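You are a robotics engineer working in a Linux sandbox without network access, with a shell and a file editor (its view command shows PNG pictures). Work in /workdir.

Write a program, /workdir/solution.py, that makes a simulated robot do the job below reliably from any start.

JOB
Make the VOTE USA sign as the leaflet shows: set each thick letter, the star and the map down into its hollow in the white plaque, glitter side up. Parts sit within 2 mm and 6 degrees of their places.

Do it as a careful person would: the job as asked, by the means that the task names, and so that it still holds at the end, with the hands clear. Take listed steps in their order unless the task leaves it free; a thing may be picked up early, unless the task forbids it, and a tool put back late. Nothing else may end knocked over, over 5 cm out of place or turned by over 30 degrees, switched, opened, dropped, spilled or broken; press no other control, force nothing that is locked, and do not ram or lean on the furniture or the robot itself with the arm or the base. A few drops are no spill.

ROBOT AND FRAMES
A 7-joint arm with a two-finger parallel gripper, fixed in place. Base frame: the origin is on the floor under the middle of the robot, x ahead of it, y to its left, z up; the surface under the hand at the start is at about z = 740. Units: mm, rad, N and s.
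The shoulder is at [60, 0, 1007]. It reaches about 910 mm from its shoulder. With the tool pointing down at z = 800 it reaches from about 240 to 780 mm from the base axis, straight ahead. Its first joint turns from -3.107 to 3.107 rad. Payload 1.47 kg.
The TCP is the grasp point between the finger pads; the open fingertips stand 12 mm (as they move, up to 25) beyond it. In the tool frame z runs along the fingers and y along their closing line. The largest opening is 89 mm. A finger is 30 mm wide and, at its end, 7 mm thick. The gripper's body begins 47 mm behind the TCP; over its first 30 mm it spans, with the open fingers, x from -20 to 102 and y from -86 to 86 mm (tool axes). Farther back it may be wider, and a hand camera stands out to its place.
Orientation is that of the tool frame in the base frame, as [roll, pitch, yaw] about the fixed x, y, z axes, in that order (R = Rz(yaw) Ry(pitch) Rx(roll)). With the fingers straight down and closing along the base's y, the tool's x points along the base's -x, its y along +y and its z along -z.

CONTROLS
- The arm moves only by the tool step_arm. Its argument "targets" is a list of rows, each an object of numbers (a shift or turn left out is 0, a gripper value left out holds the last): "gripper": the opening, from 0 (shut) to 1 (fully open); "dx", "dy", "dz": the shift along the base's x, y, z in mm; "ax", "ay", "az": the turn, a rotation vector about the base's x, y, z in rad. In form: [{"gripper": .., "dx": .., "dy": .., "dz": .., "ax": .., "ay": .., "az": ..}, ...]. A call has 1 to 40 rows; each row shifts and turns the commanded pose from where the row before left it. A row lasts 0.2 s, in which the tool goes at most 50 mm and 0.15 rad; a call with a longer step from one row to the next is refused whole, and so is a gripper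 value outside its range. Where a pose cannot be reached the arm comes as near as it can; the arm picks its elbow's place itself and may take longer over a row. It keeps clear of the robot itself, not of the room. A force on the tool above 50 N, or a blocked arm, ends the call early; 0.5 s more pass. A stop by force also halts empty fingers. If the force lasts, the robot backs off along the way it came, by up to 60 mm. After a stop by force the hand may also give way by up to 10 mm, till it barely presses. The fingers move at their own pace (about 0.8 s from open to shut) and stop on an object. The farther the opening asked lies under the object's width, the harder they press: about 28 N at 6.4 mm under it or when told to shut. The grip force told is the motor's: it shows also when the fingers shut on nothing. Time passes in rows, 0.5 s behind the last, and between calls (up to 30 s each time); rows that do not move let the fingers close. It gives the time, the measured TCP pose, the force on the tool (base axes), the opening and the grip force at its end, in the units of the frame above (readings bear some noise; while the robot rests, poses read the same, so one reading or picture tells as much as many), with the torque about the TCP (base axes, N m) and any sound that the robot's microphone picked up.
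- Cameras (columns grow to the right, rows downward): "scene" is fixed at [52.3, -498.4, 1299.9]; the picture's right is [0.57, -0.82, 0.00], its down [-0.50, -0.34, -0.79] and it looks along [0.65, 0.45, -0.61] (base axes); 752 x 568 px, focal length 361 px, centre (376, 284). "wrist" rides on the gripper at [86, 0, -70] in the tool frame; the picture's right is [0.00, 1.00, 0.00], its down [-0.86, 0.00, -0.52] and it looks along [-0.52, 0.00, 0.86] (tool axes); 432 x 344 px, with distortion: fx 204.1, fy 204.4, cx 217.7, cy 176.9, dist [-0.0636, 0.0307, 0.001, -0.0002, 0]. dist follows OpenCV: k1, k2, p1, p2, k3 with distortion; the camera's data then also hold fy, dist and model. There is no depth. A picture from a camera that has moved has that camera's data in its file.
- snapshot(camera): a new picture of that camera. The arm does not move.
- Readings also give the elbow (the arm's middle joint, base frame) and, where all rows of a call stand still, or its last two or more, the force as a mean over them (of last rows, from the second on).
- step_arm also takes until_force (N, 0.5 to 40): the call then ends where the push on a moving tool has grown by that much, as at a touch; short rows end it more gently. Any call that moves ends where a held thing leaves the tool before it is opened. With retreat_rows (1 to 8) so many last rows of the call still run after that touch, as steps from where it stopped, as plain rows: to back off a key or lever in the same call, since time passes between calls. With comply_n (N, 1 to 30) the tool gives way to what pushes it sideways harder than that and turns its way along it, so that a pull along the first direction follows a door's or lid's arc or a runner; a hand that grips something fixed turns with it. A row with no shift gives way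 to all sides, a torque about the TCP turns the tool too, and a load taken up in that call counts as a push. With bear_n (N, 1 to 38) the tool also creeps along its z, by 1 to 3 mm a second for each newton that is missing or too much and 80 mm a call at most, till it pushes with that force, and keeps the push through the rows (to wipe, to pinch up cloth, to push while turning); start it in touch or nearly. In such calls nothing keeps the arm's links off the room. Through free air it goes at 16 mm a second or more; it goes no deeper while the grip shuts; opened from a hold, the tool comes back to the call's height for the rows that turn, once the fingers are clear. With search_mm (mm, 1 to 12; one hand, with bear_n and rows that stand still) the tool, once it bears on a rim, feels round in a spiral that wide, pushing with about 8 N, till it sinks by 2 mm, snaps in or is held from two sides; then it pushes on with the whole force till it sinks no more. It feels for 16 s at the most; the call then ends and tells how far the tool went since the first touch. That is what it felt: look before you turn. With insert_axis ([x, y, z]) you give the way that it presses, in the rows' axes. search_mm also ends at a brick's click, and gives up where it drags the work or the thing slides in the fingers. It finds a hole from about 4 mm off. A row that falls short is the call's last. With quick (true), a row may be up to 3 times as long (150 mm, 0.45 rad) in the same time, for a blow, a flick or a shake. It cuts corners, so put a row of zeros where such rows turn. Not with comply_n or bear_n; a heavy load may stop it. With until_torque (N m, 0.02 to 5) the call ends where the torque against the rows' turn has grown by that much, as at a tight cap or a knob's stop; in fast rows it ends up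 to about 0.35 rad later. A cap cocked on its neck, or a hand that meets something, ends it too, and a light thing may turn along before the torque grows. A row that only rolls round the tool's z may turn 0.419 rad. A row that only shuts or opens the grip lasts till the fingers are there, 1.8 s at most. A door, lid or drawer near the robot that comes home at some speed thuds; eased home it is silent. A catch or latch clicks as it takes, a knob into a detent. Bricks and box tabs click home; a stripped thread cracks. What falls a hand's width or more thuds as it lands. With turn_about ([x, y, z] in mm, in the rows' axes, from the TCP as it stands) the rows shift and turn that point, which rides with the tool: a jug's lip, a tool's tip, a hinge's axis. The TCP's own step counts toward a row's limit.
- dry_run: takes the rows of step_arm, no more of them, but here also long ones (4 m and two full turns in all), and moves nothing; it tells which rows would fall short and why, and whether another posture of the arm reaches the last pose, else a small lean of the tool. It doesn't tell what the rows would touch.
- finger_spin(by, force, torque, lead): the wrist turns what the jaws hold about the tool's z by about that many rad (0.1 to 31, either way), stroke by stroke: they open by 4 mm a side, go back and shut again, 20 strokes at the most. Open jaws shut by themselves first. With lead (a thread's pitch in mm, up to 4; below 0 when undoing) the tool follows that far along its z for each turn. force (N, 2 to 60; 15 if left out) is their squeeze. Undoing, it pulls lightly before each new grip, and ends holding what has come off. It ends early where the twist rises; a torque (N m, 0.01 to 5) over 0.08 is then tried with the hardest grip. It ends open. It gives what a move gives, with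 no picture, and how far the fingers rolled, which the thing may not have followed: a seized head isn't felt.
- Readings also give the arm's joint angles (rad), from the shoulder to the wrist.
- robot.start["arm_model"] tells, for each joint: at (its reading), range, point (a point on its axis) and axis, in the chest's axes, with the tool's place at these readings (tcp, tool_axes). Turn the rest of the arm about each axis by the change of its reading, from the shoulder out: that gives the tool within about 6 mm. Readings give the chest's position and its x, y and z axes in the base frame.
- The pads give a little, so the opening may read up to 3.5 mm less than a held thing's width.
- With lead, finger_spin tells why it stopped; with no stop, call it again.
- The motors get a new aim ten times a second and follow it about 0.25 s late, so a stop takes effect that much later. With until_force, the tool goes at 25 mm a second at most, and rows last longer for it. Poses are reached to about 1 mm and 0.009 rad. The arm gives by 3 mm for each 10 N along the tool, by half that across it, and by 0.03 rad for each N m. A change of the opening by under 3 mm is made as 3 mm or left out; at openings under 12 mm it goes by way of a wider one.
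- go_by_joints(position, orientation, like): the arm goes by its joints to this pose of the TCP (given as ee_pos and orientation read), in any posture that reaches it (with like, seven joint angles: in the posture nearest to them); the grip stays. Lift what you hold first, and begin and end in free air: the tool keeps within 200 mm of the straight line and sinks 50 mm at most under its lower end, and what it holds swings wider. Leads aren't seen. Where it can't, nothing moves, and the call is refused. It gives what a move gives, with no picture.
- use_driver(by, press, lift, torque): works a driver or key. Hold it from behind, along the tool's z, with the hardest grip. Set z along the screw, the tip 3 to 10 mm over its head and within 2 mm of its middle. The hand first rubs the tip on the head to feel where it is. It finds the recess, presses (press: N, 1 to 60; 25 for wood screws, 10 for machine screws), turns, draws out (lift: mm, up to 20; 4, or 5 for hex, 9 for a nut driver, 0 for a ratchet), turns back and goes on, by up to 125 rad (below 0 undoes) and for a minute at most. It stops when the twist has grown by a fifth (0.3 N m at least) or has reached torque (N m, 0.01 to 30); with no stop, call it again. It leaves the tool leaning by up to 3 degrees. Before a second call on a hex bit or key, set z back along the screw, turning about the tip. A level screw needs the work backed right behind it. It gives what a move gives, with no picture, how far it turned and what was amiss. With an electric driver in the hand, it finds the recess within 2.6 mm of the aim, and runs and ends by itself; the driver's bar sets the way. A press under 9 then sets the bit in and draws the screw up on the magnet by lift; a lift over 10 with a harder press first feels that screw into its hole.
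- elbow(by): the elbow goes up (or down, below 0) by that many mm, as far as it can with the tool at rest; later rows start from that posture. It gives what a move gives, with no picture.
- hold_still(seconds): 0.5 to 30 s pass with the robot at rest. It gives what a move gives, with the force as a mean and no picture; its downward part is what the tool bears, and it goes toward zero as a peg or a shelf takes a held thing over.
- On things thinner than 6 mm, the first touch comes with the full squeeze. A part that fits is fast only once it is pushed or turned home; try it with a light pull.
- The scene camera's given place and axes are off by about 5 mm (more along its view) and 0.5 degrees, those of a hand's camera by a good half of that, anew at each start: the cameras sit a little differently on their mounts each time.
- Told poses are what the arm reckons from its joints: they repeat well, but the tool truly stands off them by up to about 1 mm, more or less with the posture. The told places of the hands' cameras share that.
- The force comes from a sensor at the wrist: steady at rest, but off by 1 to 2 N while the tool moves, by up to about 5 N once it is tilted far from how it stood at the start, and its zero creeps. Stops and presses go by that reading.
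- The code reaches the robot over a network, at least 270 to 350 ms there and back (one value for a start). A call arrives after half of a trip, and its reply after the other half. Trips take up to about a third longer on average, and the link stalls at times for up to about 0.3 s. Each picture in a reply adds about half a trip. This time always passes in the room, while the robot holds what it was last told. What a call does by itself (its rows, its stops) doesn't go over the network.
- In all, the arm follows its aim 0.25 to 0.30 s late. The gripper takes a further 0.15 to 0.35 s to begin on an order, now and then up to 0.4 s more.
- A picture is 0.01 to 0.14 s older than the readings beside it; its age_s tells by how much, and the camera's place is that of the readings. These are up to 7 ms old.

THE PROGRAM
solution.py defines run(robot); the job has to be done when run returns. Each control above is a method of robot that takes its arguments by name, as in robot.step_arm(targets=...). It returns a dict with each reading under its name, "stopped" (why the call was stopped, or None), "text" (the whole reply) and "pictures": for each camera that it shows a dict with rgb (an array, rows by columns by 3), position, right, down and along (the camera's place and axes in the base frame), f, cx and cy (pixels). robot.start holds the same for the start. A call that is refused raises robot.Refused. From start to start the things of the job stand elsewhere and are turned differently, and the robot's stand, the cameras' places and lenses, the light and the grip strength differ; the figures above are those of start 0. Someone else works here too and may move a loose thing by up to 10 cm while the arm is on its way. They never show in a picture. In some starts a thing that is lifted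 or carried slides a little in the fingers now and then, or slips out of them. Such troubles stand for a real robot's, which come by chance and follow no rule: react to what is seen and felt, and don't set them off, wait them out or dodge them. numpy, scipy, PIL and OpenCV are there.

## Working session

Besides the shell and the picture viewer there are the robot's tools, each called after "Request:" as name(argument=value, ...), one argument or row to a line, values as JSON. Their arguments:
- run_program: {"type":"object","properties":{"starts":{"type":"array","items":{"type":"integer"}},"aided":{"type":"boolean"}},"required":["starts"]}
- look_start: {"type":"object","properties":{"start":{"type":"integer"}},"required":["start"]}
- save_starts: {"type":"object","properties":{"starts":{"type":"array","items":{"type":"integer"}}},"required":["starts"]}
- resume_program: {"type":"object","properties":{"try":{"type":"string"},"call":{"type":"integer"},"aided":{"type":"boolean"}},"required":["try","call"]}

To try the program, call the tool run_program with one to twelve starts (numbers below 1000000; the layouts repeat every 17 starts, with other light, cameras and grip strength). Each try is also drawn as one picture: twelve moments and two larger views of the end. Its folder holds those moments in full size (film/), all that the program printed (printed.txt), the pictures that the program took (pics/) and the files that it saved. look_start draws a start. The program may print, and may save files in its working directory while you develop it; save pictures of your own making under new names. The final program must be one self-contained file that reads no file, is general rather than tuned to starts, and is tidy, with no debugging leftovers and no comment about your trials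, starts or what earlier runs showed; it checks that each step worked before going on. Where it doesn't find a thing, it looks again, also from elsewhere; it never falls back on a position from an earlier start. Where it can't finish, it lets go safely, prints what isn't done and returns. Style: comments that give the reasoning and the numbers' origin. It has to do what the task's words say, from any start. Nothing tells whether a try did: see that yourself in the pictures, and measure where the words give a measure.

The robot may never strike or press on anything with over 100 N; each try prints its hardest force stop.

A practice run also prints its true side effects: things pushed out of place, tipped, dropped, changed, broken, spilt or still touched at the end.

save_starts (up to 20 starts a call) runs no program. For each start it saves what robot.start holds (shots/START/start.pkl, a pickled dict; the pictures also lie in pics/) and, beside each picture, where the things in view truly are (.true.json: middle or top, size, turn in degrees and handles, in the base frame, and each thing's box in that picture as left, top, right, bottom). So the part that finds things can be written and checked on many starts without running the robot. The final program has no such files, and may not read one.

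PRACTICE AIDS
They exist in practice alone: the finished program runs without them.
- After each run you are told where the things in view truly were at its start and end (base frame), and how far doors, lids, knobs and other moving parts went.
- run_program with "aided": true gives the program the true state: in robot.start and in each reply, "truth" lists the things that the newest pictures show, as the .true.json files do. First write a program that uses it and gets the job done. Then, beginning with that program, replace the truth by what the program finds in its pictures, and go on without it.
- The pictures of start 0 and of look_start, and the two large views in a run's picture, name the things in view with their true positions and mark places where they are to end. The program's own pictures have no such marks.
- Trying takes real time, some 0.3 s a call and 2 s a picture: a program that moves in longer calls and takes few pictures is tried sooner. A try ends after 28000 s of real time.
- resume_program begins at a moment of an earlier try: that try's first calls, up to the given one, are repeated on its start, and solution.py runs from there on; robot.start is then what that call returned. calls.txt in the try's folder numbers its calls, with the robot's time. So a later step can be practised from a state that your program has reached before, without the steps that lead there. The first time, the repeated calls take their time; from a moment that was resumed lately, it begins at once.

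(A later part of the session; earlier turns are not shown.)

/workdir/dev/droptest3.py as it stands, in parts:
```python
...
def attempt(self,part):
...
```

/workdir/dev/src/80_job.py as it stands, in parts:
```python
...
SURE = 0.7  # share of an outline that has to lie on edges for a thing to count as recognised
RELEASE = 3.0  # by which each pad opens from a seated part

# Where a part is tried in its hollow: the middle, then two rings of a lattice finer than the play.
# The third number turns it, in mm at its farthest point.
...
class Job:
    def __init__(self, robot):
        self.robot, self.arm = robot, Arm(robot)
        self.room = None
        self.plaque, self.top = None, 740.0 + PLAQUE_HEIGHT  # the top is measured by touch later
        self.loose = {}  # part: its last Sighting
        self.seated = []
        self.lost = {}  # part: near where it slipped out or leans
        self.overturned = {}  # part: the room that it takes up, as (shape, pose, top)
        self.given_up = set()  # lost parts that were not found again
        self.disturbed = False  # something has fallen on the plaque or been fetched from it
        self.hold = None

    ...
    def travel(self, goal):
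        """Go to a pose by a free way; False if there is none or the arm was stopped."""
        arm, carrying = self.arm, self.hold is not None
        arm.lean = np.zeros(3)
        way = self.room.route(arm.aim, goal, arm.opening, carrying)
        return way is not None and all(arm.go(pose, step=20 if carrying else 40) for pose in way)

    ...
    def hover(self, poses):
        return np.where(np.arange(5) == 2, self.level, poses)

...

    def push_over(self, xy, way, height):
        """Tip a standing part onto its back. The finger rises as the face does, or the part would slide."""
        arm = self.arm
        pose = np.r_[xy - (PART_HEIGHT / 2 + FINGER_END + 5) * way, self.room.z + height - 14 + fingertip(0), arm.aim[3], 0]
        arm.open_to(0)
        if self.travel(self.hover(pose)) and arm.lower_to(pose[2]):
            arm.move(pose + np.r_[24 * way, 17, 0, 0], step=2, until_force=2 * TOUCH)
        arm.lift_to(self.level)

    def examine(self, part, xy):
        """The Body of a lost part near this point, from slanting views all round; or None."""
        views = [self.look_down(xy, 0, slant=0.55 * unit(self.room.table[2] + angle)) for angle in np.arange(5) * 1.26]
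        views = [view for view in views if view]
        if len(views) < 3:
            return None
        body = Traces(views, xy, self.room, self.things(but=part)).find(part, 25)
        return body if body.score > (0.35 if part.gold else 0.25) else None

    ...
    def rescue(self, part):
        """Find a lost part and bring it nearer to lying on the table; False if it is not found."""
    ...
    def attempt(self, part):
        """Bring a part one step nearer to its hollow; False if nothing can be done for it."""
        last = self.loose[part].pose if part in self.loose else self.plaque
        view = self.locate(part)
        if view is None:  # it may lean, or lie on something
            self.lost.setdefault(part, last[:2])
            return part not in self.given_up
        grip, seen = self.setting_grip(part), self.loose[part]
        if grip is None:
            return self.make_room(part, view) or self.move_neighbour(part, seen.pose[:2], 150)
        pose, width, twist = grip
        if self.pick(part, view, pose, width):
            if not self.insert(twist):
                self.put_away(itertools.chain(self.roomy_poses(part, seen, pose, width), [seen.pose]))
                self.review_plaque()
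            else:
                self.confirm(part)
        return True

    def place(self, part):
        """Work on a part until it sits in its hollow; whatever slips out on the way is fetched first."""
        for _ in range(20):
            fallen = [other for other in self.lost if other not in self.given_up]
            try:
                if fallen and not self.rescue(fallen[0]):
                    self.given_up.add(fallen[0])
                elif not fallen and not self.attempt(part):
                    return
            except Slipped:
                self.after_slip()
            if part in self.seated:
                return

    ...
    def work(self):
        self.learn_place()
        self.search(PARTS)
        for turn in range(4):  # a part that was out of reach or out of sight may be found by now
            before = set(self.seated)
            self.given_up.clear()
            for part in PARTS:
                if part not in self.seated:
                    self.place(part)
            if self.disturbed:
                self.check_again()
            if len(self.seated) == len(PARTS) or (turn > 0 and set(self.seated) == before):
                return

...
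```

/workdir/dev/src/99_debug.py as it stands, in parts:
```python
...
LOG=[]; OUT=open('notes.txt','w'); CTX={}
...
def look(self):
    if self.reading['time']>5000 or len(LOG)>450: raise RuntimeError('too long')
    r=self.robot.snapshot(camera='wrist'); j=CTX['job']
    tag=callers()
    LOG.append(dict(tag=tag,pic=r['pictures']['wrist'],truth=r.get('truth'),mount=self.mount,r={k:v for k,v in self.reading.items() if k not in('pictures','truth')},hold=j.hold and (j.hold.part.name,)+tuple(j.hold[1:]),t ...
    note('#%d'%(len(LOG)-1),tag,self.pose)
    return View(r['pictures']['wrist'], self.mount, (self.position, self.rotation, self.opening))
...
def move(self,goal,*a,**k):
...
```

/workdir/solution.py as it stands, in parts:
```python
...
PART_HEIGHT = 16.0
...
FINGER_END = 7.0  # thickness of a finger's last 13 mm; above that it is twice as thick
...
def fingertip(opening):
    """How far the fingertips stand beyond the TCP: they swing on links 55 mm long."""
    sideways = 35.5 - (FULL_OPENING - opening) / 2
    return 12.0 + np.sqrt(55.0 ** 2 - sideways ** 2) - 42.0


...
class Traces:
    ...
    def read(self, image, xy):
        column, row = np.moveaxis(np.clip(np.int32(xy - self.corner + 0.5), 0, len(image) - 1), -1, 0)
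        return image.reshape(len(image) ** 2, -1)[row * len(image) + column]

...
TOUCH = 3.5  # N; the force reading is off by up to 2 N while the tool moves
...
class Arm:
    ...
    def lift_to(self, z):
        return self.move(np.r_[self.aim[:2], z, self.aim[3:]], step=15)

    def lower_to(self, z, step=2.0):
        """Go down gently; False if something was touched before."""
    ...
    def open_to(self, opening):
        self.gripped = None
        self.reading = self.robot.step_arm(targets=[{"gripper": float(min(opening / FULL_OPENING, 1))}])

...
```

```bash
cd /workdir && cat dev/src/60_plan.py dev/src/55_fallen.py dev/src/00_head.py
```

```text
# ---------------------------------------------------------------- where the hand can go
# A tool pose is [x, y, z, yaw, tilt]. Yaw is the direction in which the camera stands out; tilt
# swings the fingers towards that side, so that their closing line always stays level.

MARGIN = 10.0  # kept between the hand and the walls or the leaflet
TIGHT = 5.0  # the same where a part leaves no choice
TIGHTEST = 3.5  # ... and where it lies in a lane that is hardly wider than the hand
HOVER = 70.0  # TCP over the table on the way: a carried part clears seated ones by 10 mm
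WRIST_TURN = 2.65  # of the last joint's 3.05 rad; nearer its stop the arm swings the elbow down
WRIST_BEND = 0.25  # a wrist that gets straighter than this may flip over
WRIST_REACH = 638.0  # shoulder to wrist, of 649 mm with the arm stretched


def tool_axes(poses):
    """Rotation matrices of tool poses."""
    ahead, up = at_height(unit(poses[..., 3]), 0), np.array([0.0, 0.0, 1.0])
    c, s = np.cos(poses[..., 4:5]), np.sin(poses[..., 4:5])
    x, z = c * ahead + s * up, s * ahead - c * up
    return np.stack([x, np.cross(z, x), z], -1)


def to_base(poses, points):
    """Tool-frame points in the base frame, for each of the poses."""
    return poses[..., None, :3] + points @ np.swapaxes(tool_axes(poses), -1, -2)


def bearing(poses):
    return np.arctan2(poses[..., 1] - SHOULDER[1], poses[..., 0] - SHOULDER[0])


def unwound(poses):
    """The same poses with the yaw that the wrist reaches without passing its stop."""
    poses = np.array(poses, float)
    poses[..., 3] = bearing(poses) + wrap(poses[..., 3] - bearing(poses))
    return poses


def wrist_of(poses):
    """Where the wrist is with the elbow up, the axis about which it bends, and how far it is bent.

    From the arm's model: the wrist lies 247 mm behind the TCP and 76 mm off the tool's axis; it is
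    351 mm from the elbow and that 298 mm from the shoulder; the forearm points 0.22 rad lower still.
    """
    axis = tool_axes(poses)[..., 2]
    flange = poses[..., :3] - 247 * axis
    wrist = flange - 76 * at_height(unit(bearing(flange)), 0)
    for _ in range(3):
        outward, far = unit(bearing(wrist)), np.linalg.norm(wrist - SHOULDER, axis=-1, keepdims=True)
        pitch = (np.arcsin((wrist - SHOULDER)[..., 2:] / far) - 0.22
                 - np.arccos(np.clip((351 ** 2 + far ** 2 - 298 ** 2) / (2 * 351 * far), -1, 1)))
        hinge = np.cross(np.concatenate([outward * np.cos(pitch), np.sin(pitch)], -1), axis)
        bend = hinge[..., 1] * outward[..., 0] - hinge[..., 0] * outward[..., 1]
        hinge /= np.linalg.norm(hinge, axis=-1, keepdims=True) + 1e-9
        wrist = flange - 76 * np.cross(axis, hinge)
    return wrist, hinge, bend


def reachable(poses, slack=0.0):
    wrist, _, bend = wrist_of(poses)
    stretch = np.linalg.norm(wrist - SHOULDER, axis=-1)
    turn = abs(poses[..., 3] - bearing(poses)) + 0.8 * abs(poses[..., 4])
    return ((stretch < WRIST_REACH + 6 * slack) & (stretch > 170)
            & (turn < WRIST_TURN + 0.15 * slack) & (bend > WRIST_BEND - 0.05 * slack))


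# Balls that cover the hand: x, y, z and radius in the tool frame, and the share of the opening by
# which they move along y. They are the fingers, knuckles, body, side box, camera and flange.
HAND_BALLS = np.array(
    [(0, side * 5, z, 17, side / 2) for side in (1, -1) for z in (8, -20)]
    + [(0, side * 27, -50, 21, side / 2) for side in (1, -1)]
    + [(0, side * y, z, r, 0) for side in (1, -1) for y, z, r in ((26, -72, 30), (18, -120, 38))]
    + [(-38, 0, -85, 22, 0), (-38, 0, -108, 22, 0), (86, 0, -78, 23, 0), (55, 0, -95, 22, 0)]
    + [(0, 42, -160, 16, 0), (0, -42, -160, 16, 0), (0, 0, -170, 44, 0), (0, 0, -215, 48, 0), (0, 0, -260, 52, 0)])


class Room:
    """The table's frame and height, and the leaflet's pose (None if there is none)."""

    def __init__(self, table, z, leaflet):
        self.table, self.z, self.leaflet = table, z, leaflet

    def inset(self, xy):
        """How far points lie inside this job's share of the table."""
        u, v = np.moveaxis(local(xy, self.table), -1, 0)
        return np.minimum(np.minimum(-u, OWN_LENGTH + u), np.minimum(v, TABLE_DEPTH - v))

    def gap(self, points):
        """A lower bound of the distance to the walls, the next job and the leaflet."""
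        u, v, z = np.moveaxis(local(points, self.table) - [0, 0, self.z], -1, 0)
        door_frame = np.hypot(np.maximum(-u, 0), np.maximum(v + 20, 0))  # stands proud of the wall
        next_job = np.maximum(NEXT_JOB[0] + u, z - NEXT_JOB[1])
        gap = np.min([WALL_GAP - u, TABLE_DEPTH - v, door_frame, next_job], 0)
        if self.leaflet is None:
            return gap
        # A wedge without an end on the left, where the next job's leaflet stands in the same row.
        u, v, z = np.moveaxis(local(points, self.leaflet) - [0, 0, self.z], -1, 0)
        before = z * np.sin(LEAFLET_LEAN) - v * np.cos(LEAFLET_LEAN)
        beside = u - LEAFLET_SIZE[0] / 2
        above = z - LEAFLET_SIZE[1] * np.cos(LEAFLET_LEAN)
        return np.minimum(gap, np.hypot(np.maximum(beside, 0), np.maximum(np.maximum(before, above), 0)))

    def clearance(self, poses, opening):
        """The least gap round the hand and wrist. All but the fingers also stay over the work."""
        spread = np.multiply.outer(opening, HAND_BALLS[:, 4:] * [0, 1, 0])
        centres, radii = to_base(poses, HAND_BALLS[:, :3] + spread), HAND_BALLS[:, 3]
        gaps = self.gap(centres) - radii
        over = centres[..., 4:, 2] - radii[4:] - (self.z + PLAQUE_HEIGHT)
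        # The wrist's housing stands out 88 mm to the right; the elbow's wandering adds up to 12 mm.
        wrist, hinge, _ = wrist_of(poses)
        housing = np.minimum(self.gap(wrist) - 70, self.gap(wrist - 45 * hinge) - 55)
        return np.minimum(np.minimum(gaps.min(-1), over.min(-1)), housing)

    def route(self, start, goal, opening, carrying):
        """Poses to go through from start to goal, or None.

        If the straight way is blocked, the hand slides to a roomy spot, turns there and slides on.
        A carried part stays low and over the table, so that a slip does no harm.
        """
        here, there = self.clearance(np.array([start, goal]), opening)
        least = min(MARGIN, here, there) - 2
        if there < TIGHTEST - 1:
            return None

        def free(a, b):
            count = int(np.max(abs(b - a) / [8, 8, 8, 0.06, 0.06])) + 2
            poses = np.linspace(a, b, count)[1:]
            return reachable(poses, 1).all() and self.clearance(poses, opening).min() > least

        if free(start, goal):
            return [goal]
        level = max(start[2], goal[2])
        heights = [level] if carrying else [level, level + 90, max(level, self.z + 310)]
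        spots = placed(corners(np.arange(-940, -50, 40), np.arange(50, 400, 40), heights), self.table)
        # A lane beside the leaflet has to be entered and left along its middle.
        mouths = turned(corners([0], np.arange(-240, 0, 40), [0]), self.table[2])
        spots = np.vstack([spots, start[:3] + mouths, goal[:3] + mouths])
        way = np.linalg.norm(spots - start[:3], axis=1) + np.linalg.norm(spots - goal[:3], axis=1)
        spots = spots[np.argsort(way)]
        for share in ((0.5, 0.5), (0, 1)):
            turns = [start[3:] + part * (goal[3:] - start[3:]) for part in share]
            first, second = (np.c_[spots, np.tile(turn, (len(spots), 1))] for turn in turns)
            roomy = np.minimum(self.clearance(first, opening), self.clearance(second, opening)) > least
            for a, b in zip(first[roomy], second[roomy]):
                if free(start, a) and free(b, goal) and free(a, b):
                    return [a, goal] if share[0] == share[1] else [a, b, goal]
        return None

    def viewpoints(self, target, height, camera, yaw_now, slant):
        """Tool poses at this height, or higher, that look down on a point, the best first.

        camera is the camera's place in the tool frame; slant is how far it should stand aside of
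        the point for each mm of height.
        """
        aside = np.vstack([[0, 0]] + [r * unit(np.arange(12) * np.pi / 6) for r in (0.2, 0.4, 0.6, 0.8)])
        poses = np.array([(*offset, z, yaw, tilt) for offset in aside for z in (height, height + 60)
                          for yaw in np.radians(np.arange(0, 360, 15)) for tilt in (0, 0.25, 0.5, 0.7)])
        axes, miss = tool_axes(poses), np.linalg.norm(poses[:, :2] - slant, axis=1)
        eye = axes @ camera
        sight = np.c_[-poses[:, :2], -np.ones(len(poses))]
        poses[:, :2] = target[:2] + poses[:, :2] * (poses[:, 2:3] + eye[:, 2:] - target[2]) - eye[:, :2]
        poses = unwound(poses)
        # The camera looks 0.54 rad inwards; its picture is clear from 0.15 to 0.65 rad.
        x, y, z = np.einsum("ni,nij->jn", sight, axes)
        inwards = np.arctan2(-x, z)
        gap = self.clearance(poses, FULL_OPENING)
        good = reachable(poses) & (gap > MARGIN) & (inwards > 0.15) & (inwards < 0.65) & (abs(y) < 0.45 * z)
        cost = (6 * miss + 1.5 * poses[:, 4] + 0.4 * abs(poses[:, 3] - yaw_now) + 10 / np.maximum(gap, 1)
                + 0.04 * (poses[:, 2] - height))
        return poses[good][np.argsort(cost[good])]


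# ---------------------------------------------------------------- grips

SLACK = 5.0  # between a pad and the part on the way down
SETTING_TIPS = 7.5  # fingertips over a part's underside: they end 1.5 mm over the plaque
SHIFTING_TIPS = 3.5  # the same for a part that is only moved on the table
SETTING_TILTS = (0.0, 0.2, -0.2)  # up to 0.2 rad the pads still bear on their full width
SHIFTING_TILTS = (0.0, 0.2, -0.2, 0.35, -0.35, 0.5, 0.62, 0.75, 0.87)
TURNING_TILTS = (-0.58, 0.9)  # as far apart as the table allows the camera and the hand's body
DRAGGING_TILTS = (0.0, 0.2, -0.2, 0.35, -0.35, 0.45, 0.55, -0.5, 0.63, 0.75, 0.87)

# tool: the tool's pose in the part's frame, with z from the part's underside. firmness: by how many
# mm the two pads' contacts overlap along the pads; below zero only friction keeps the part from turning.
Grip = collections.namedtuple("Grip", "tool width firmness")


def pad_span(tilt, tip, depth):
    """Middle (from the TCP, along the yaw) and half length of a level cut through a pad, depth
    above its lowest corner."""
    if tilt == 0:
        return 0.0, FINGER_WIDTH / 2
    side, slope = np.sign(tilt), np.tan(abs(tilt))
    corner = tip * np.sin(tilt) - side * FINGER_WIDTH / 2 * np.cos(tilt)
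    back, on = depth * slope, min(depth / slope, FINGER_WIDTH / np.cos(tilt) - depth * slope)
    return corner + side * (on - back) / 2, (on + back) / 2


@functools.cache
def grips_of(part, tilts, tips):
    """All ways in which the flat pads hold this part without wedging it out."""
    outline, normals = trace(part.outer, 0.4)
    grips = []
    for yaw in np.radians(np.arange(0, 360, 6)):
        (along, across), facing = turned(outline, -yaw).T, turned(normals, -yaw)[:, 1]
        for tilt, shift in itertools.product(tilts, (0, -4, 4, -8, 8)):
            depth = PART_HEIGHT - tips - 2.5
            under = abs(along - shift) <= pad_span(tilt, 0, depth)[1]
            high, low = across[under].max(), across[under].min()
            one = under & (across > high - 0.4) & (facing > 0.92)
            other = under & (across < low + 0.4) & (facing < -0.92)
            if not (one.any() and other.any()):
                continue
            firmness = min(along[one].max() - along[other].min(), along[other].max() - along[one].min())
            if firmness < -4:
                continue
            tip = fingertip(high - low)
            xy = turned([shift - pad_span(tilt, tip, depth)[0], (high + low) / 2], yaw)
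            z = tips + tip * np.cos(tilt) + FINGER_WIDTH / 2 * abs(np.sin(tilt))
            grips.append((*xy, z, yaw, tilt, high - low, min(firmness, 8) - 0.25 * abs(shift)))
    grips = np.array(grips)
    return Grip(grips[:, :5], grips[:, 5], grips[:, 6])


def tool_for(tool, pose, underside):
    """Base-frame tool poses from tool poses in the frame of a part."""
    poses = placed(tool, pose)
    poses[..., 2] += underside
    poses[..., 3] += pose[2]
    return unwound(poses)


def finger_gap(poses, openings, things):
    """The least level distance from the fingers to the things (shape, pose, top) that reach up to them."""
    rim = [(x, y, z) for x in np.linspace(-15, 15, 7) for y, z in ((0, 0), (7, 0), (14, -12), (0, -12), (14, -24))]
    points = np.array(rim) + np.stack([0 * openings, openings / 2, fingertip(openings)], -1)[:, None]
    points = to_base(poses, np.concatenate([points, points * [1, -1, 1]], 1))
    gap = np.full(len(poses), 80.0)
    for shape, pose, top in things:
        near = np.linalg.norm(poses[:, :2] - pose[:2], axis=1) < shape.radius + 90
        distance = np.where(points[near, :, 2] < top + 1, shape.distance(points[near], pose), 80)
        gap[near] = np.minimum(gap[near], distance.min(1))
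    return gap



# ---------------------------------------------------------------- seeing overturned parts
# A part that slips out over an edge may end on a side or face down, and its sides and back are
# dark and glossy. So its whole body is fitted to several views, by trying many poses.

# The columns of axes are the part's own; the third points out of its glitter side.
Body = collections.namedtuple("Body", "middle axes score")

# Stands in for a part on its side; it is so long that it can only be gripped by its faces.
SLAB = Part("slab", (0, 0), mirrored("50,8 50,-8"))


@functools.cache
def prism(part, step):
    """Points round both faces of a part, from its middle, and the normals of its sides there."""
    points, normals = part.edge(step)
    return (np.float32(np.vstack([at_height(points, side * PART_HEIGHT / 2) for side in (1, -1)])),
            np.float32(np.tile(at_height(normals, 0), (2, 1))))


class Traces:
    """What some views show round a point besides the known things, laid out on a level grid of 1 mm."""

    def __init__(self, views, centre, room, things):
        self.z = np.float32(room.z + 12)
        self.grid = Grid(centre, 200, 1.0, self.z)
        self.corner = np.float32(self.grid.xy[0, 0])
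        self.free = (room.gap(self.grid.points) > 5) & (room.inset(self.grid.xy) > 5)
        floor = np.full(self.free.shape, room.z, np.float32)
        for shape, pose, top in sorted(things, key=lambda thing: thing[2]):
            cv2.fillPoly(floor, self.cells([placed(shape.outer, pose)]), float(top))
            cv2.fillPoly(floor, self.cells([placed(hole, pose) for hole in shape.holes]), float(top - HOLLOW_DEPTH))
        self.floor = cv2.erode(floor, np.ones((4, 4)))  # a part may stand right against an edge
        self.eyes = np.float32([view.position for view in views])
        self.layers = np.float32([self.lay_out(view, room, things) for view in views])

    def cells(self, loops):
        return [np.int32(np.round(loop - self.corner)) for loop in loops]

    def flat(self, eye, points):
        """Where points appear on the grid's plane."""
        return eye[:2] + (points[..., :2] - eye[:2]) * ((eye[2] - self.z) / (eye[2] - points[..., 2:]))

    def read(self, image, xy):
        column, row = np.moveaxis(np.clip(np.int32(xy - self.corner + 0.5), 0, len(image) - 1), -1, 0)
        return image.reshape(len(image) ** 2, -1)[row * len(image) + column]

    def lay_out(self, view, room, things):
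        """Layers: Grid.lines (two), where these count, and how yellow and how dark it is."""
        eye, pixels = view.position, view.project(self.grid.points)
        seen = view.sees(pixels) & (room.inset(self.flat(eye, self.grid.points + [0, 0, 12])) > 3)
        edges, bodies = np.uint8(~seen), np.uint8(~seen)
        if room.leaflet is not None:
            sheet = leaning(np.array([[-2, 0], [1, 0], [1, 1], [-2, 1]]) * [LEAFLET_SIZE[0] / 2 + 3, 103] - [0, 3])
            for mask in (edges, bodies):
                cv2.fillPoly(mask, self.cells([self.flat(eye, placed(sheet, room.leaflet) + [0, 0, room.z])]), 1)
        for shape, pose, top in things:
            for depth in (0, PART_HEIGHT / 2, PART_HEIGHT):
                loops = self.cells([self.flat(eye, at_height(placed(loop, pose), top - depth))
                                    for loop in [shape.outer] + (shape.holes if depth == 0 else [])])
                cv2.polylines(bodies, loops, True, 1, 7)
                cv2.fillPoly(bodies, loops[1:] if shape is PLAQUE else loops[:1], 1)
                cv2.polylines(edges, loops, True, 1, 3)
        lines = self.grid.lines([view], 0.15) * (1 - edges)
        r, g, b = cv2.GaussianBlur(np.log(sample(view.rgb, pixels).clip(0) + 20), (0, 0), 1).transpose(2, 0, 1)
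        yellow, dark = (np.clip((image - np.median(image[bodies == 0])) / 0.3, 0, 1) - 0.5
                        for image in ((r + g) / 2 - b, -b))
        return np.stack([lines.real, lines.imag, 1 - edges, yellow * (1 - bodies), dark * (1 - bodies)], -1)

    def blurred(self, blur):
        """The layers with lines that are wider but as strong, so that a rough pose still meets them."""
        layers = self.layers.copy()
        for layer in layers:
            lines = cv2.GaussianBlur(layer[..., :2], (0, 0), blur) * np.hypot(1, blur / 1.2)
            layer[..., :2] = lines / np.maximum(np.linalg.norm(lines, axis=-1, keepdims=True), 1)
        return layers

    def score(self, layers, part, axes, xy, step):
        """Let a part come down in these attitudes at these places: its middles, and how well they fit."""
        points, normals = prism(part, step)
        face = np.sign(points[:, 2])
        turn = axes.transpose(0, 2, 1)
        points, tangents, normals = points @ turn, np.cross(normals, np.float32([0, 0, 1])) @ turn, normals @ turn
        middles = np.c_[xy, np.max(self.read(self.floor, points[..., :2] + xy[:, None])[..., 0] - points[..., 2], 1)]
        points += middles[:, None]
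        fit, length, colour = 0, 1, 0
        for eye, layer in zip(self.eyes, layers):
            rays = points - eye
            facing = face * (np.sum((eye - middles) * axes[..., 2], 1) / np.linalg.norm(eye - middles, axis=1))[:, None]
            x, y = np.moveaxis(tangents[..., :2] - tangents[..., 2:] * rays[..., :2] / rays[..., 2:], -1, 0)
            size = x * x + y * y + 1e-4
            cos, sin = (y * y - x * x) / size, -2 * x * y / size
            # The far face's edge shows only along the sides that face the camera, and faintly.
            weight = np.sqrt(size) * np.where(facing > 0, 1, np.float32(0.5) * (np.sum(normals * rays, -1) < 0))
            found = self.read(layer, self.flat(eye, points))
            agree = weight * (found[..., 0] * cos + found[..., 1] * sin)
            # Edges that all run one way count less: any long straight line would give those.
            fit += agree.sum(1) - 0.4 * np.hypot(np.sum(agree * cos, 1), np.sum(agree * sin, 1))
            length += np.sum(weight * (0.3 + 0.7 * found[..., 2]), 1)
            if part.gold:
                found = self.read(layer, self.flat(eye, points - 3 * normals))
                yellow = np.where(face > 0, found[..., 3], -found[..., 3].clip(0))
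                colour += np.mean(facing.clip(0) * yellow + 0.5 * found[..., 4], 1)
        return middles, fit / length + colour / len(layers)

    def find(self, part, half, ruled_out=()):
        """The Body that fits best within half of the grid's middle, by trial and selection."""
        lines, dark = np.linalg.norm(self.layers[..., :2], axis=-1), self.layers[..., 4]
        odd = cv2.GaussianBlur(np.mean(lines * (dark != 0) * (dark + 0.5 if part.gold else 1), 0), (0, 0), 10)
        xy, odd = self.grid.xy.reshape(-1, 2), np.float64(odd * self.free).ravel() ** 2 + 1e-12
        odd *= np.linalg.norm(xy - xy.mean(0), axis=1) < half
        for place in ruled_out:
            odd *= np.where(np.linalg.norm(xy - place, axis=1) < 25, 1e-6, 1)
        rng, count = np.random.default_rng(0), 30000 + 1000 * half
        xy = np.float32(rng.choice(xy, count, p=odd / odd.sum()))
        # It lies on a face or stands on a side, or leans away from that.
        slopes = rng.choice([0, np.pi / 2, np.pi], count) + rng.choice([0, 0.5], count) * rng.normal(size=count)
        yaws, rolls = rng.uniform(0, 2 * np.pi, (2, count))
        turns = Rotation.from_euler("ZXZ", np.c_[yaws, slopes, rolls])
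        for keep, spread in zip((1500, 800, 400, 200, 100, 40, 20, 10, 1), (3, 2.5, 2, 1.5, 1, 0.7, 0.4, 0.2, 0.2)):
            axes, layers = np.float32(turns.as_matrix()), self.blurred(min(spread, 2.5))
            batches = [self.score(layers, part, axes[k:k + 2000], xy[k:k + 2000], 3 + 2 * spread)
                       for k in range(0, len(xy), 2000)]
            middles, scores = map(np.concatenate, zip(*batches))
            order = np.argsort(-scores)
            kinds = np.round(np.c_[xy / 8, 2 * axes[..., 2], 1.5 * axes[..., 0]])  # of near twins one is kept
            best = order[np.sort(np.unique(kinds[order], axis=0, return_index=True)[1])[:keep]]
            parents = np.repeat(best, int(450 / keep ** 0.5))
            stray = spread * rng.normal(size=(len(parents), 6)) * (np.diff(parents, prepend=-1) == 0)[:, None]
            # Most parts have the same outline when turned over, so that is tried now and then.
            over = np.pi * np.eye(2, 3)[rng.integers(2, size=len(parents))] * (stray[:, :1] > spread)
            turns = Rotation.from_rotvec(0.05 * stray[:, 1:4]) * turns[parents] * Rotation.from_rotvec(over)
            xy = np.float32(xy[parents] + 0.7 * stray[:, 4:])
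        return Body(middles[best[0]], axes[best[0]], scores[best[0]])


def is_standing(body):
    return abs(body.axes[2, 2]) < 0.6


def stand_in(part, body):
    """A level shape, and a Sighting of it, for which the grips on this body can be planned."""
    normal = body.axes[:, 2]
    if is_standing(body):
        points = prism(part, 2)[0] @ body.axes.T + body.middle
        top = points[:, 2].max()
        pose = np.r_[points[points[:, 2] > top - 15, :2].mean(0), np.arctan2(normal[0], -normal[1])]
        return SLAB, Sighting(pose, top - 4, body.score)
    side = np.sign(normal[2])
    lean = Rotation.align_vectors([side * normal], [[0, 0, 1]])[0]
    x, y, _ = lean.inv().apply(side * body.axes[:, 0])
    pose = np.r_[body.middle[:2], np.arctan2(y, x)]
    return part if side > 0 else part.back, Sighting(pose, body.middle[2] + PART_HEIGHT / 2, body.score, lean.as_rotvec())
"""Make the VOTE USA sign: set nine thick parts into their hollows in the white plaque.

The wrist camera is first calibrated on the plaque itself, and the table, the walls and the
standing leaflet are measured, because the hand has to work close to all of them. Then, in the
leaflet's order, each part is found, gripped upright across its height, carried low to its
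hollow, set down by touch and checked by eye. A part that cannot be gripped that way where it
lies is first brought to a roomy spot. Units are mm, rad and N; poses on the table are
[x, y, yaw] in the base frame.
"""
import collections
import copy
import functools
import itertools

import cv2
import numpy as np
from scipy import ndimage
from scipy.spatial.transform import Rotation
```

```bash
cd /workdir && ls runs | tail -5; for d in runs/025_*; do echo == $d; grep -v '#' $d/notes.txt | grep -E 'DROP|push_over|BODY|turn_up' | head -12 | cut -c1-220; done; grep -n "def fingertip" -A8 dev/src/*.py; grep -n "FINGER_" dev/src/10_kit.py dev/src/20_view.py
```

```text
024_start124
024_start125
025_start12
025_start14
025_start7
== runs/025_start12
  195 DROP V flip
  221 BODY V 130 4 ([329.0, -347.0, 752.0], 90) -> [ 331. -347.  753.] 79 s0.51
  268 BODY V 25 5 ([329.0, -347.0, 752.0], 90) -> [ 329. -347.  752.] 91 s0.55
  302 STOP lower_to/turn_up/fetch [-0.3   0.2  25.97  0.    0.  ] [-0.2, 0.4, 0.9] 16.0 stopped in row 25: the force on the tool changed by as much as was asked; the commanded pose now lies on the row's line, as far alon
  314 STOP lower_to/push_over/turn_up [ 0.17  0.37  4.73  0.   -0.  ] [-0.2, 0.1, 0.9] 0.0 stopped in row 22: the force on the tool changed by as much as was asked; the commanded pose now lies on the row's line, as far a
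  315    turn_up V True
  339 BODY V 130 4 ([383.0, 123.0, 752.0], 90) -> [382. 127. 762.] 90 s0.53
  387 BODY V 25 5 ([383.0, 123.0, 752.0], 90) -> [384. 123. 752.] 88 s0.52
  417 STOP lower_to/turn_up/fetch [-0.42  0.15 25.77  0.01 -0.  ] [-0.6, 0.7, 0.7] 16.0 stopped in row 26: the force on the tool changed by as much as was asked; the commanded pose now lies on the row's line, as far alon
  429 STOP lower_to/push_over/turn_up [ 0.08 -0.05  4.68 -0.   -0.  ] [-0.7, 0.4, 1.1] 0.0 stopped in row 23: the force on the tool changed by as much as was asked; the commanded pose now lies on the row's line, as far a
  431    turn_up V True
  457 BODY V 130 4 ([381.0, 122.0, 752.0], 90) -> [381. 121. 752.] 90 s0.56
== runs/025_start14
  196 DROP V flip
  224 BODY V 130 4 ([340.0, -332.0, 752.0], 90) -> [ 341. -336.  753.] 94 s0.53
  271 BODY V 25 5 ([340.0, -332.0, 752.0], 90) -> [ 340. -333.  752.] 91 s0.60
  304 STOP lower_to/turn_up/fetch [ 1.24  0.14 27.27 -0.   -0.  ] [0.5, 0.2, 0.7] 16.0 stopped in row 25: the force on the tool changed by as much as was asked; the commanded pose now lies on the row's line, as far along
  316 STOP lower_to/push_over/turn_up [ 1.49  0.77  4.16 -0.   -0.  ] [0.1, 0.1, 0.5] 0.0 stopped in row 22: the force on the tool changed by as much as was asked; the commanded pose now lies on the row's line, as far al
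  317    turn_up V True
  339 BODY V 130 4 ([365.0, -334.0, 752.0], 90) -> [ 363. -343.  764.] 90 s0.55
  388 BODY V 25 5 ([365.0, -334.0, 752.0], 90) -> [ 366. -336.  752.] 91 s0.54
  414 STOP lower_to/turn_up/fetch [ 3.14  0.44 26.97 -0.01  0.  ] [0.2, 0.0, -0.3] 16.0 stopped in row 26: the force on the tool changed by as much as was asked; the commanded pose now lies on the row's line, as far alon
  426 STOP lower_to/push_over/turn_up [ 2.96  0.54  4.62 -0.01  0.  ] [0.3, 0.0, -0.2] 0.0 stopped in row 22: the force on the tool changed by as much as was asked; the commanded pose now lies on the row's line, as far a
  428    turn_up V True
  449 BODY V 130 4 ([368.0, -334.0, 752.0], 90) -> [ 367. -340.  761.] 91 s0.54
== runs/025_start7
  375 DROP T flip
  661 DROP S flip
  681 BODY S 130 4 ([411.0, 142.0, 757.0], 90) -> [413. 141. 757.] 98 s0.51
  716 BODY S 25 5 ([411.0, 142.0, 757.0], 90) -> [411. 142. 757.] 90 s0.57
  745 STOP lower_to/turn_up/fetch [-0.04  0.73 36.47 -0.01 -0.  ] [-0.4, -0.3, 1.2] 16.1 stopped in row 20: the force on the tool changed by as much as was asked; the commanded pose now lies on the row's line, as far alo
  757 STOP lower_to/push_over/turn_up [ 0.19  1.52  2.84 -0.01  0.  ] [-0.8, -0.1, 0.2] 0.0 stopped in row 25: the force on the tool changed by as much as was asked; the commanded pose now lies on the row's line, as far 
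  759    turn_up S True
  777 BODY S 130 4 ([425.0, 128.0, 757.0], 90) -> [428. 127. 757.] 97 s0.52
  811 BODY S 25 5 ([425.0, 128.0, 757.0], 90) -> [426. 129. 756.] 90 s0.55
  842 STOP lower_to/turn_up/fetch [-0.04 -0.17 21.77 -0.01 -0.  ] [-0.5, 0.1, 0.9] 16.1 stopped in row 28: the force on the tool changed by as much as was asked; the commanded pose now lies on the row's line, as far alon
  854 STOP lower_to/push_over/turn_up [-0.31 -0.54  4.33 -0.01 -0.  ] [-0.3, -0.6, 1.0] 0.0 stopped in row 24: the force on the tool changed by as much as was asked; the commanded pose now lies on the row's line, as far 
  856    turn_up S True
dev/src/20_view.py:9:def fingertip(opening):
dev/src/20_view.py-10-    """How far the fingertips stand beyond the TCP: they swing on links 55 mm long."""
dev/src/20_view.py-11-    sideways = 35.5 - (FULL_OPENING - opening) / 2
dev/src/20_view.py-12-    return 12.0 + np.sqrt(55.0 ** 2 - sideways ** 2) - 42.0
dev/src/20_view.py-13-
dev/src/20_view.py-14-
dev/src/20_view.py-15-def yaw_of(axes):
dev/src/20_view.py-16-    """The direction in which the camera stands out from a tool with this rotation matrix."""
dev/src/20_view.py-17-    return np.arctan2(axes[0, 1], -axes[1, 1])
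dev/src/20_view.py:4:FINGER_WIDTH = 30.0
dev/src/20_view.py:5:FINGER_END = 7.0  # thickness of a finger's last 13 mm; above that it is twice as thick
dev/src/20_view.py:26:    inner, tip, half = opening / 2, fingertip(opening), FINGER_WIDTH / 2
dev/src/20_view.py:27:    blocks = [corners((-half, half), (inner, inner + FINGER_END), (tip, tip - 38)),
dev/src/20_view.py:28:              corners((-half, half), (inner, inner + 2 * FINGER_END), (tip - 12, tip - 45)),
```

```bash
cd /workdir && cat dev/src/10_kit.py | cut -c1-170
```

```text
# ---------------------------------------------------------------- plane geometry


def wrap(angle):
    return (angle + np.pi) % (2 * np.pi) - np.pi


def unit(angle):
    return np.stack([np.cos(angle), np.sin(angle)], -1)


def turned(points, angle):
    """Points turned about z; a third coordinate is kept."""
    out = np.array(points, float)
    c, s = np.cos(angle), np.sin(angle)
    out[..., :2] = out[..., :2] @ np.array([[c, s], [-s, c]])
    return out


def placed(points, pose):
    """Points of a thing's own frame in the frame in which it has this pose."""
    out = turned(points, pose[2])
    out[..., :2] += pose[:2]
    return out


def local(points, pose):
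    """The reverse of placed."""
    out = np.array(points, float)
    out[..., :2] -= pose[:2]
    return turned(out, -pose[2])


def compose(pose, inner):
    return np.r_[placed(inner[:2], pose), pose[2] + inner[2]]


def relative(pose, frame):
    return np.r_[local(pose[:2], frame), wrap(pose[2] - frame[2])]


def at_height(points, z):
    points = np.asarray(points, float)
    return np.concatenate([points, np.full(points.shape[:-1] + (1,), z)], -1)


def arc(centre, radius, start, end, count=24):
    return np.asarray(centre) + radius * unit(np.radians(np.linspace(start, end, count)))


def polygon(text):
    return np.array([pair.split(",") for pair in text.split()], float)


def mirrored(text):
    """A polygon that is symmetric about x = 0, from its right half."""
    half = polygon(text)
    return np.vstack([half, half[::-1] * [-1, 1]])


def trace(loop, step):
    """Evenly spaced points on a closed loop, with the normals that point out of it."""
    ring = np.vstack([loop, loop[:1]])
    if np.sum(ring[:-1, 0] * ring[1:, 1] - ring[:-1, 1] * ring[1:, 0]) < 0:
        ring = ring[::-1]
    run = np.r_[0, np.cumsum(np.linalg.norm(np.diff(ring, axis=0), axis=1))]

    def point(s):
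        return np.stack([np.interp(s % run[-1], run, ring[:, i]) for i in (0, 1)], 1)

    s = np.arange(0, run[-1], step)
    ahead = point(s + 0.7) - point(s - 0.7)
    ahead /= np.linalg.norm(ahead, axis=1, keepdims=True)
    return point(s), np.stack([ahead[:, 1], -ahead[:, 0]], 1)


class Shape:
    """A flat outline with holes, in its own frame."""

    def __init__(self, outer, holes=()):
        self.outer, self.holes = outer, list(holes)
        self.radius = np.linalg.norm(outer, axis=1).max()

    def edge(self, step):
        """Points on all its edges, with the normals that point away from the material."""
        loops = [trace(loop, step) for loop in [self.outer] + self.holes]
        return (np.vstack([points for points, _ in loops]),
                np.vstack([loops[0][1]] + [-normals for _, normals in loops[1:]]))

    @functools.cache
    def distances(self):
        """A picture, at 1 mm, of the distance to the outer outline; zero inside."""
        return ndimage.distance_transform_edt(np.pad(Shape(self.outer).stencil(0, 1), 80) < 0.3)

    def distance(self, points, pose):
        """How far points are from the shape, as seen from above; good up to 80 mm."""
        image = self.distances()
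        at = local(points[..., :2], pose) + len(image) // 2
        return ndimage.map_coordinates(image, [at[..., 1], at[..., 0]], order=1, cval=80)

    @functools.cache
    def stencil(self, yaw, res):
        """The filled shape as a square picture about its origin, rows along y."""
        size, fine = 2 * int(self.radius / res + 2) + 1, 4
        image = np.zeros((size * fine, size * fine), np.uint8)
        loops = [(turned(loop, yaw) / res + size / 2) * fine - 0.5
                 for loop in [self.outer] + self.holes]
        cv2.fillPoly(image, [np.round(loop * 16).astype(np.int32) for loop in loops], 255, shift=4)
        return cv2.resize(image, (size, size), interpolation=cv2.INTER_AREA) / np.float32(255)


# ---------------------------------------------------------------- the kit
# All outlines were traced from calibrated close-up pictures of the plaque and the parts. A part's
# origin is the middle of its bounding box, with x to the right and y up as the sign is read.

PART_HEIGHT = 16.0
PLAQUE_HEIGHT = 18.0
HOLLOW_DEPTH = 6.0
CLEARANCE = 0.76  # between a part and the wall of its hollow


class Part(Shape):
    def __init__(self, name, home, outer, holes=(), symmetry=1, gold=True):
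        super().__init__(outer, holes)
        self.name, self.gold = name, gold
        self.home = np.r_[home, 0.0]  # its place in the plaque's frame
        self.symmetry = symmetry  # how many turns of it look and fit alike
        self.turns = 0.001 if name == "O" else 1  # whether its yaw can be seen
        self.yaws = np.radians(np.arange(0, 360 / symmetry, 6))  # at which it is looked for
        points, normals = trace(outer, 0.5)
        self.hollow = placed(points + CLEARANCE * normals, self.home)
        inner = ndimage.binary_erosion(self.stencil(0, 1) > 0.5, iterations=3)
        self.core = np.argwhere(inner)[:, ::-1] - len(inner) // 2  # points well inside its face

    def back(self):
        """Its shape when it lies face down."""
        return Part(self.name, (0, 0), self.outer * [-1, 1])


# The leaflet's steps: first VOTE, then USA, then the star and the map.
PARTS = [
    Part("V", (-98.15, 32.05), mirrored("0.6,-5.5 1.3,-4.3 9.7,19.9 19.8,19.9 4.8,-20")),
    Part("O", (-47.1, 31.85), arc((0, 0), 21.4, 0, 355, 72), [arc((0, 0), 12.1, 0, 350, 36)], 24),
    Part("T", (1.97, 32.04), mirrored("17.1,20 17.1,10.9 5.6,10.9 4.7,10 4.7,-20")),
    Part("E", (43.78, 32.12), polygon(
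        "-13.9,20 -13.9,-20 13.9,-20 13.9,-11.5 -4.4,-11.5 -4.4,-4.2 12.1,-4.2 12.1,4 -4.4,4 "
        "-4.4,11.4 13.9,11.4 13.9,20")),
    Part("U", (-96.12, -32.16), mirrored(
        "1.3,-10.8 3.6,-10.2 5.6,-9.1 6.8,-7.7 7.4,-5.4 7.4,20 16.5,20 16.5,-6.1 15.8,-9.5 "
        "14.4,-12.9 11.7,-16.1 9.3,-17.7 5.2,-19.3 1.6,-20.1")),
    Part("S", (-53.05, -32.12), polygon(
        "-8.6,19.4 -12.9,16.5 -14.6,14.4 -16.3,11 -16.1,6.1 -14.8,3.3 -11.5,-0.2 -9.6,-1.4 "
        "-5.8,-3.4 1.4,-4.5 4.2,-5.4 6.5,-6.9 7.1,-8.4 6.2,-10.2 4.6,-11.1 2.7,-11.6 -1.9,-11.6 "
        "-4.8,-11.1 -7.6,-9.2 -8.8,-6.9 -16.7,-9.1 -15.8,-13 -14.2,-15.3 -11.6,-17.6 -8.8,-19 "
        "-5.3,-20 0.4,-20.6 3.9,-20.5 9.5,-18.9 12.6,-16.8 14.5,-14.3 16.3,-9.9 16.2,-6.3 14,-2.2 "
        "11.2,0.4 9,2 6,3.2 -4.2,5.7 -6.6,7.3 -7.2,9 -5.8,10.8 -4.1,11.6 -0.9,11.8 3,11.6 6.6,10.4 "
        "8.8,7.1 16.8,9.3 16,12.7 14,15.6 11.6,17.7 8.8,19.2 2.8,20.5 -3.3,20.6"), symmetry=2),
    Part("A", (-4.1, -32.08), mirrored("5,20 22.8,-20 12.6,-20 9.4,-12.2 8.2,-11.2"),
         [polygon("0,9.6 -5.5,-3.05 5.5,-3.05")]),
    # The star alone has its origin elsewhere, at its centre of symmetry.
    Part("star", (95.0, 29.88), np.vstack(
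        [turned(polygon("0.8,23.1 0,23.6 -0.8,23.1 -6.7,9.25"), k * 2 * np.pi / 5) for k in range(5)]),
        symmetry=5, gold=False),
    Part("map", (75.95, -31.97), polygon(
        "34.6,19.2 33,23.2 32,24 29.7,22.1 28.7,17.3 24.6,14.9 23.5,13 21.5,11.5 20.4,9.1 19.1,8.5 "
        "18,9.1 17.4,11 15.4,13.9 12.1,15.3 7.7,15.9 4.6,17.4 -0.8,17.7 -12.4,17 -23.5,17.5 "
        "-28.1,18.7 -32.9,17.6 -33.5,16.8 -34.8,4.5 -32.9,-3 -30.8,-7.3 -26.6,-11.6 -19.9,-14.8 "
        "-16.5,-15.2 -12,-15.1 -7.8,-18.7 -4.7,-19 -2.6,-20.4 -1.5,-22.7 -0.4,-23.5 2.3,-23.9 "
        "3.4,-20.7 4.9,-19.1 7.6,-17.7 10.8,-17.9 14.2,-15.5 19,-14.9 20.3,-15.6 23.9,-21.4 "
        "25.9,-21.5 27.1,-20.7 26.9,-17 24.8,-12.8 24.4,-10.3 25.8,-7.4 29.8,-2.3 29.4,1.6 30,3.9 "
        "30,7.2 33.4,10.8 33.1,14"), gold=False),
]

# 260 x 134 mm, with corners of 9 mm radius.
PLAQUE_RIM = np.vstack([arc((x * 121, y * 58), 9, 90 * k, 90 * k + 90, 8)
                        for k, (x, y) in enumerate([(1, 1), (-1, 1), (-1, -1), (1, -1)])])
PLAQUE = Shape(PLAQUE_RIM, [part.hollow for part in PARTS])
```

```bash
cd /workdir/dev && cat ed.py | head -30; cat > /tmp/e.py <<'EOF'
import re
p='src/80_job.py'; s=open(p).read()
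def rep(a,b):
    global s
    assert s.count(a)==1,(a,s.count(a)); s=s.replace(a,b)
a=s.index("    def push_over("); b=s.index("    def examine(")
s=s[:a]+'''    def push_over(self, xy, way, height):
        """Tip a standing part onto its back, by a push near its top; lower down it would only slide."""
        arm, start = self.arm, PART_HEIGHT / 2 + 2 * FINGER_END + 5
        pose = np.r_[xy - start * way, self.room.z + height - 9 + fingertip(0), arm.aim[3], 0]
        arm.open_to(0)
        if self.travel(self.hover(pose)) and arm.lower_to(pose[2]):
            # Its top edge rises by about 4 mm as it tips, and has to pass its foot by some way.
            arm.move(pose + np.r_[(start + 14) * way, 4, 0, 0], step=2, until_force=2 * TOUCH)
        arm.lift_to(self.level)

'''+s[b:]
rep("RELEASE = 3.0  # by which each pad opens from a seated part\n","RELEASE = 3.0  # by which each pad opens from a seated part\nRESCUES = 6  # steps spent on a lost part before the others go first; a face-down one takes two\n")
rep("        self.given_up = set()  # lost parts that were not found again\n","        self.rescues = collections.Counter()  # part: steps spent on getting it back\n")
rep("return part not in self.given_up","return self.rescues[part] < RESCUES")
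rep('''            fallen = [other for other in self.lost if other not in self.given_up]
            try:
                if fallen and not self.rescue(fallen[0]):
                    self.given_up.add(fallen[0])
                elif not fallen and not self.attempt(part):
                    return
''','''            fallen = next((other for other in self.lost if self.rescues[other] < RESCUES), None)
            try:
                if fallen:
                    self.rescues[fallen] += 1
                    if not self.rescue(fallen):
                        self.rescues[fallen] = RESCUES
                elif not self.attempt(part):
                    return
''')
rep("self.given_up.clear()","self.rescues.clear()")
open(p,'w').write(s)
p='src/99_debug.py'; s=open(p).read()
rep("self.reading['time']>5000 or len(LOG)>450","self.reading['time']>3000 or len(LOG)>320")
open(p,'w').write(s)
EOF
python3 /tmp/e.py && grep -n given_up src/*.py; sh build.sh && cat droptest3.py >> ../solution.py
```

```text
class Ed:
    def __init__(s,n): s.p='/workdir/dev/src/'+n; s.s=open(s.p).read()
    def rep(s,a,b,n=1):
        assert s.s.count(a)==n,(s.s.count(a),a); s.s=s.s.replace(a,b); open(s.p,'w').write(s.s); return s
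    def between(s,a,b,new):
        i=s.s.index(a); j=s.s.index(b,i) if b else len(s.s); s.s=s.s[:i]+new+s.s[j:]; open(s.p,'w').write(s.s); return s
```

Request:
run_program(
  starts=[12,7],
  aided=true,
)

```text
start 12: the program ran to its end; ended at 1765 s after 826 calls; force stops 0; side effects: none; picture: runs/026_start12/film.png
truly, at the start (base frame, mm): sign plaque middle [446.0, -69.0, 749.0], turned -90.0 degrees; thick v letter middle [339.0, -343.0, 748.0], turned 59.0 degrees; thick o letter middle [361.0, -261.0, 748.0], turned -165.0 degrees; thick t letter middle [484.0, -393.0, 748.0], turned -119.0 degrees; thick e letter middle [507.0, -290.0, 748.0], turned -60.0 degrees; thick u letter middle [409.0, -344.0, 748.0], turned -88.0 degrees; thick s letter middle [321.0, -434.0, 748.0], turned 74.0 degrees; thick a letter middle [400.0, -437.0, 748.0], turned 139.0 degrees; thick red star middle [502.0, -474.0, 748.0], turned 33.0 degrees; thick glitter map inlay middle [323.0, -12.0, 748.0], turned 57.0 degrees; sign leaflet middle [651.0, -145.0, 873.0], turned -90.0 degrees
truly, at the end (base frame, mm): sign plaque middle [446.0, -69.0, 749.0], turned -90.0 degrees; thick v letter middle [478.0, 29.0, 760.0], turned -90.0 degrees; thick o letter middle [478.0, -22.0, 760.0], turned 15.0 degrees; thick t letter middle [478.0, -71.0, 760.0], turned -90.0 degrees; thick e letter middle [479.0, -113.0, 760.0], turned -90.0 degrees; thick u letter middle [414.0, 27.0, 760.0], turned -90.0 degrees; thick s letter middle [414.0, -16.0, 760.0], turned 90.0 degrees; thick a letter middle [415.0, -65.0, 760.0], turned -89.0 degrees; thick red star middle [475.0, -166.0, 760.0], turned 126.0 degrees; thick glitter map inlay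 middle [415.0, -145.0, 760.0], turned -90.0 degrees; sign leaflet middle [651.0, -145.0, 873.0], turned -90.0 degrees; thumb nut middle [340.0, 241.0, 746.0], turned -90.0 degrees; clamp frame middle [455.0, 290.0, 757.0], turned -88.0 degrees; frame rest middle [455.0, 290.0, 746.0], turned -90.0 degrees; thumb nut middle [320.0, 299.0, 746.0], turned -90.0 degrees; thumb nut middle [340.0, 357.0, 746.0], turned -90.0 degrees
All nine parts sit in their hollows.

start 7: the program ran to its end; ended at 2015 s after 1056 calls; force stops 0; side effects: none; picture: runs/026_start7/film.png
truly, at the start (base frame, mm): sign plaque middle [387.0, 344.0, 749.0], turned -45.0 degrees; thick v letter middle [630.0, -45.0, 748.0], turned 49.0 degrees; thick o letter middle [500.0, 6.0, 748.0], turned -70.0 degrees; thick t letter middle [615.0, 141.0, 748.0], turned 34.0 degrees; thick e letter middle [563.0, -70.0, 748.0], turned -70.0 degrees; thick u letter middle [804.0, 148.0, 748.0], turned 6.0 degrees; thick s letter middle [376.0, 132.0, 748.0], turned -25.0 degrees; thick a letter middle [525.0, 203.0, 748.0], turned -36.0 degrees; thick red star middle [656.0, 16.0, 748.0], turned 136.0 degrees; thick glitter map inlay middle [569.0, 60.0, 748.0], turned -53.0 degrees; sign leaflet middle [602.0, 382.0, 873.0], turned -45.0 degrees; clamp frame middle [152.0, 562.0, 757.0], turned -43.0 degrees
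truly, at the end (base frame, mm): sign plaque middle [387.0, 344.0, 749.0], turned -44.0 degrees; thick v letter middle [339.0, 435.0, 760.0], turned -44.0 degrees; thick o letter middle [376.0, 400.0, 760.0], turned 36.0 degrees; thick t letter middle [411.0, 366.0, 760.0], turned -44.0 degrees; thick e letter middle [441.0, 336.0, 760.0], turned -44.0 degrees; thick u letter middle [296.0, 388.0, 760.0], turned -44.0 degrees; thick s letter middle [327.0, 358.0, 760.0], turned -44.0 degrees; thick a letter middle [362.0, 324.0, 760.0], turned -44.0 degrees; thick red star middle [478.0, 302.0, 760.0], turned -44.0 degrees; thick glitter map inlay middle [554.0, 109.0, 771.0], turned -3.0 degrees; sign leaflet middle [602.0, 382.0, 873.0], turned -45.0 degrees; thumb nut middle [105.0, 446.0, 746.0], turned -45.0 degrees; clamp frame middle [152.0, 562.0, 757.0], turned -43.0 degrees; frame rest middle [152.0, 562.0, 746.0], turned -45.0 degrees; thumb nut middle [50.0, 473.0, 746.0], turned -45.0 degrees
Not in the plaque: map
```

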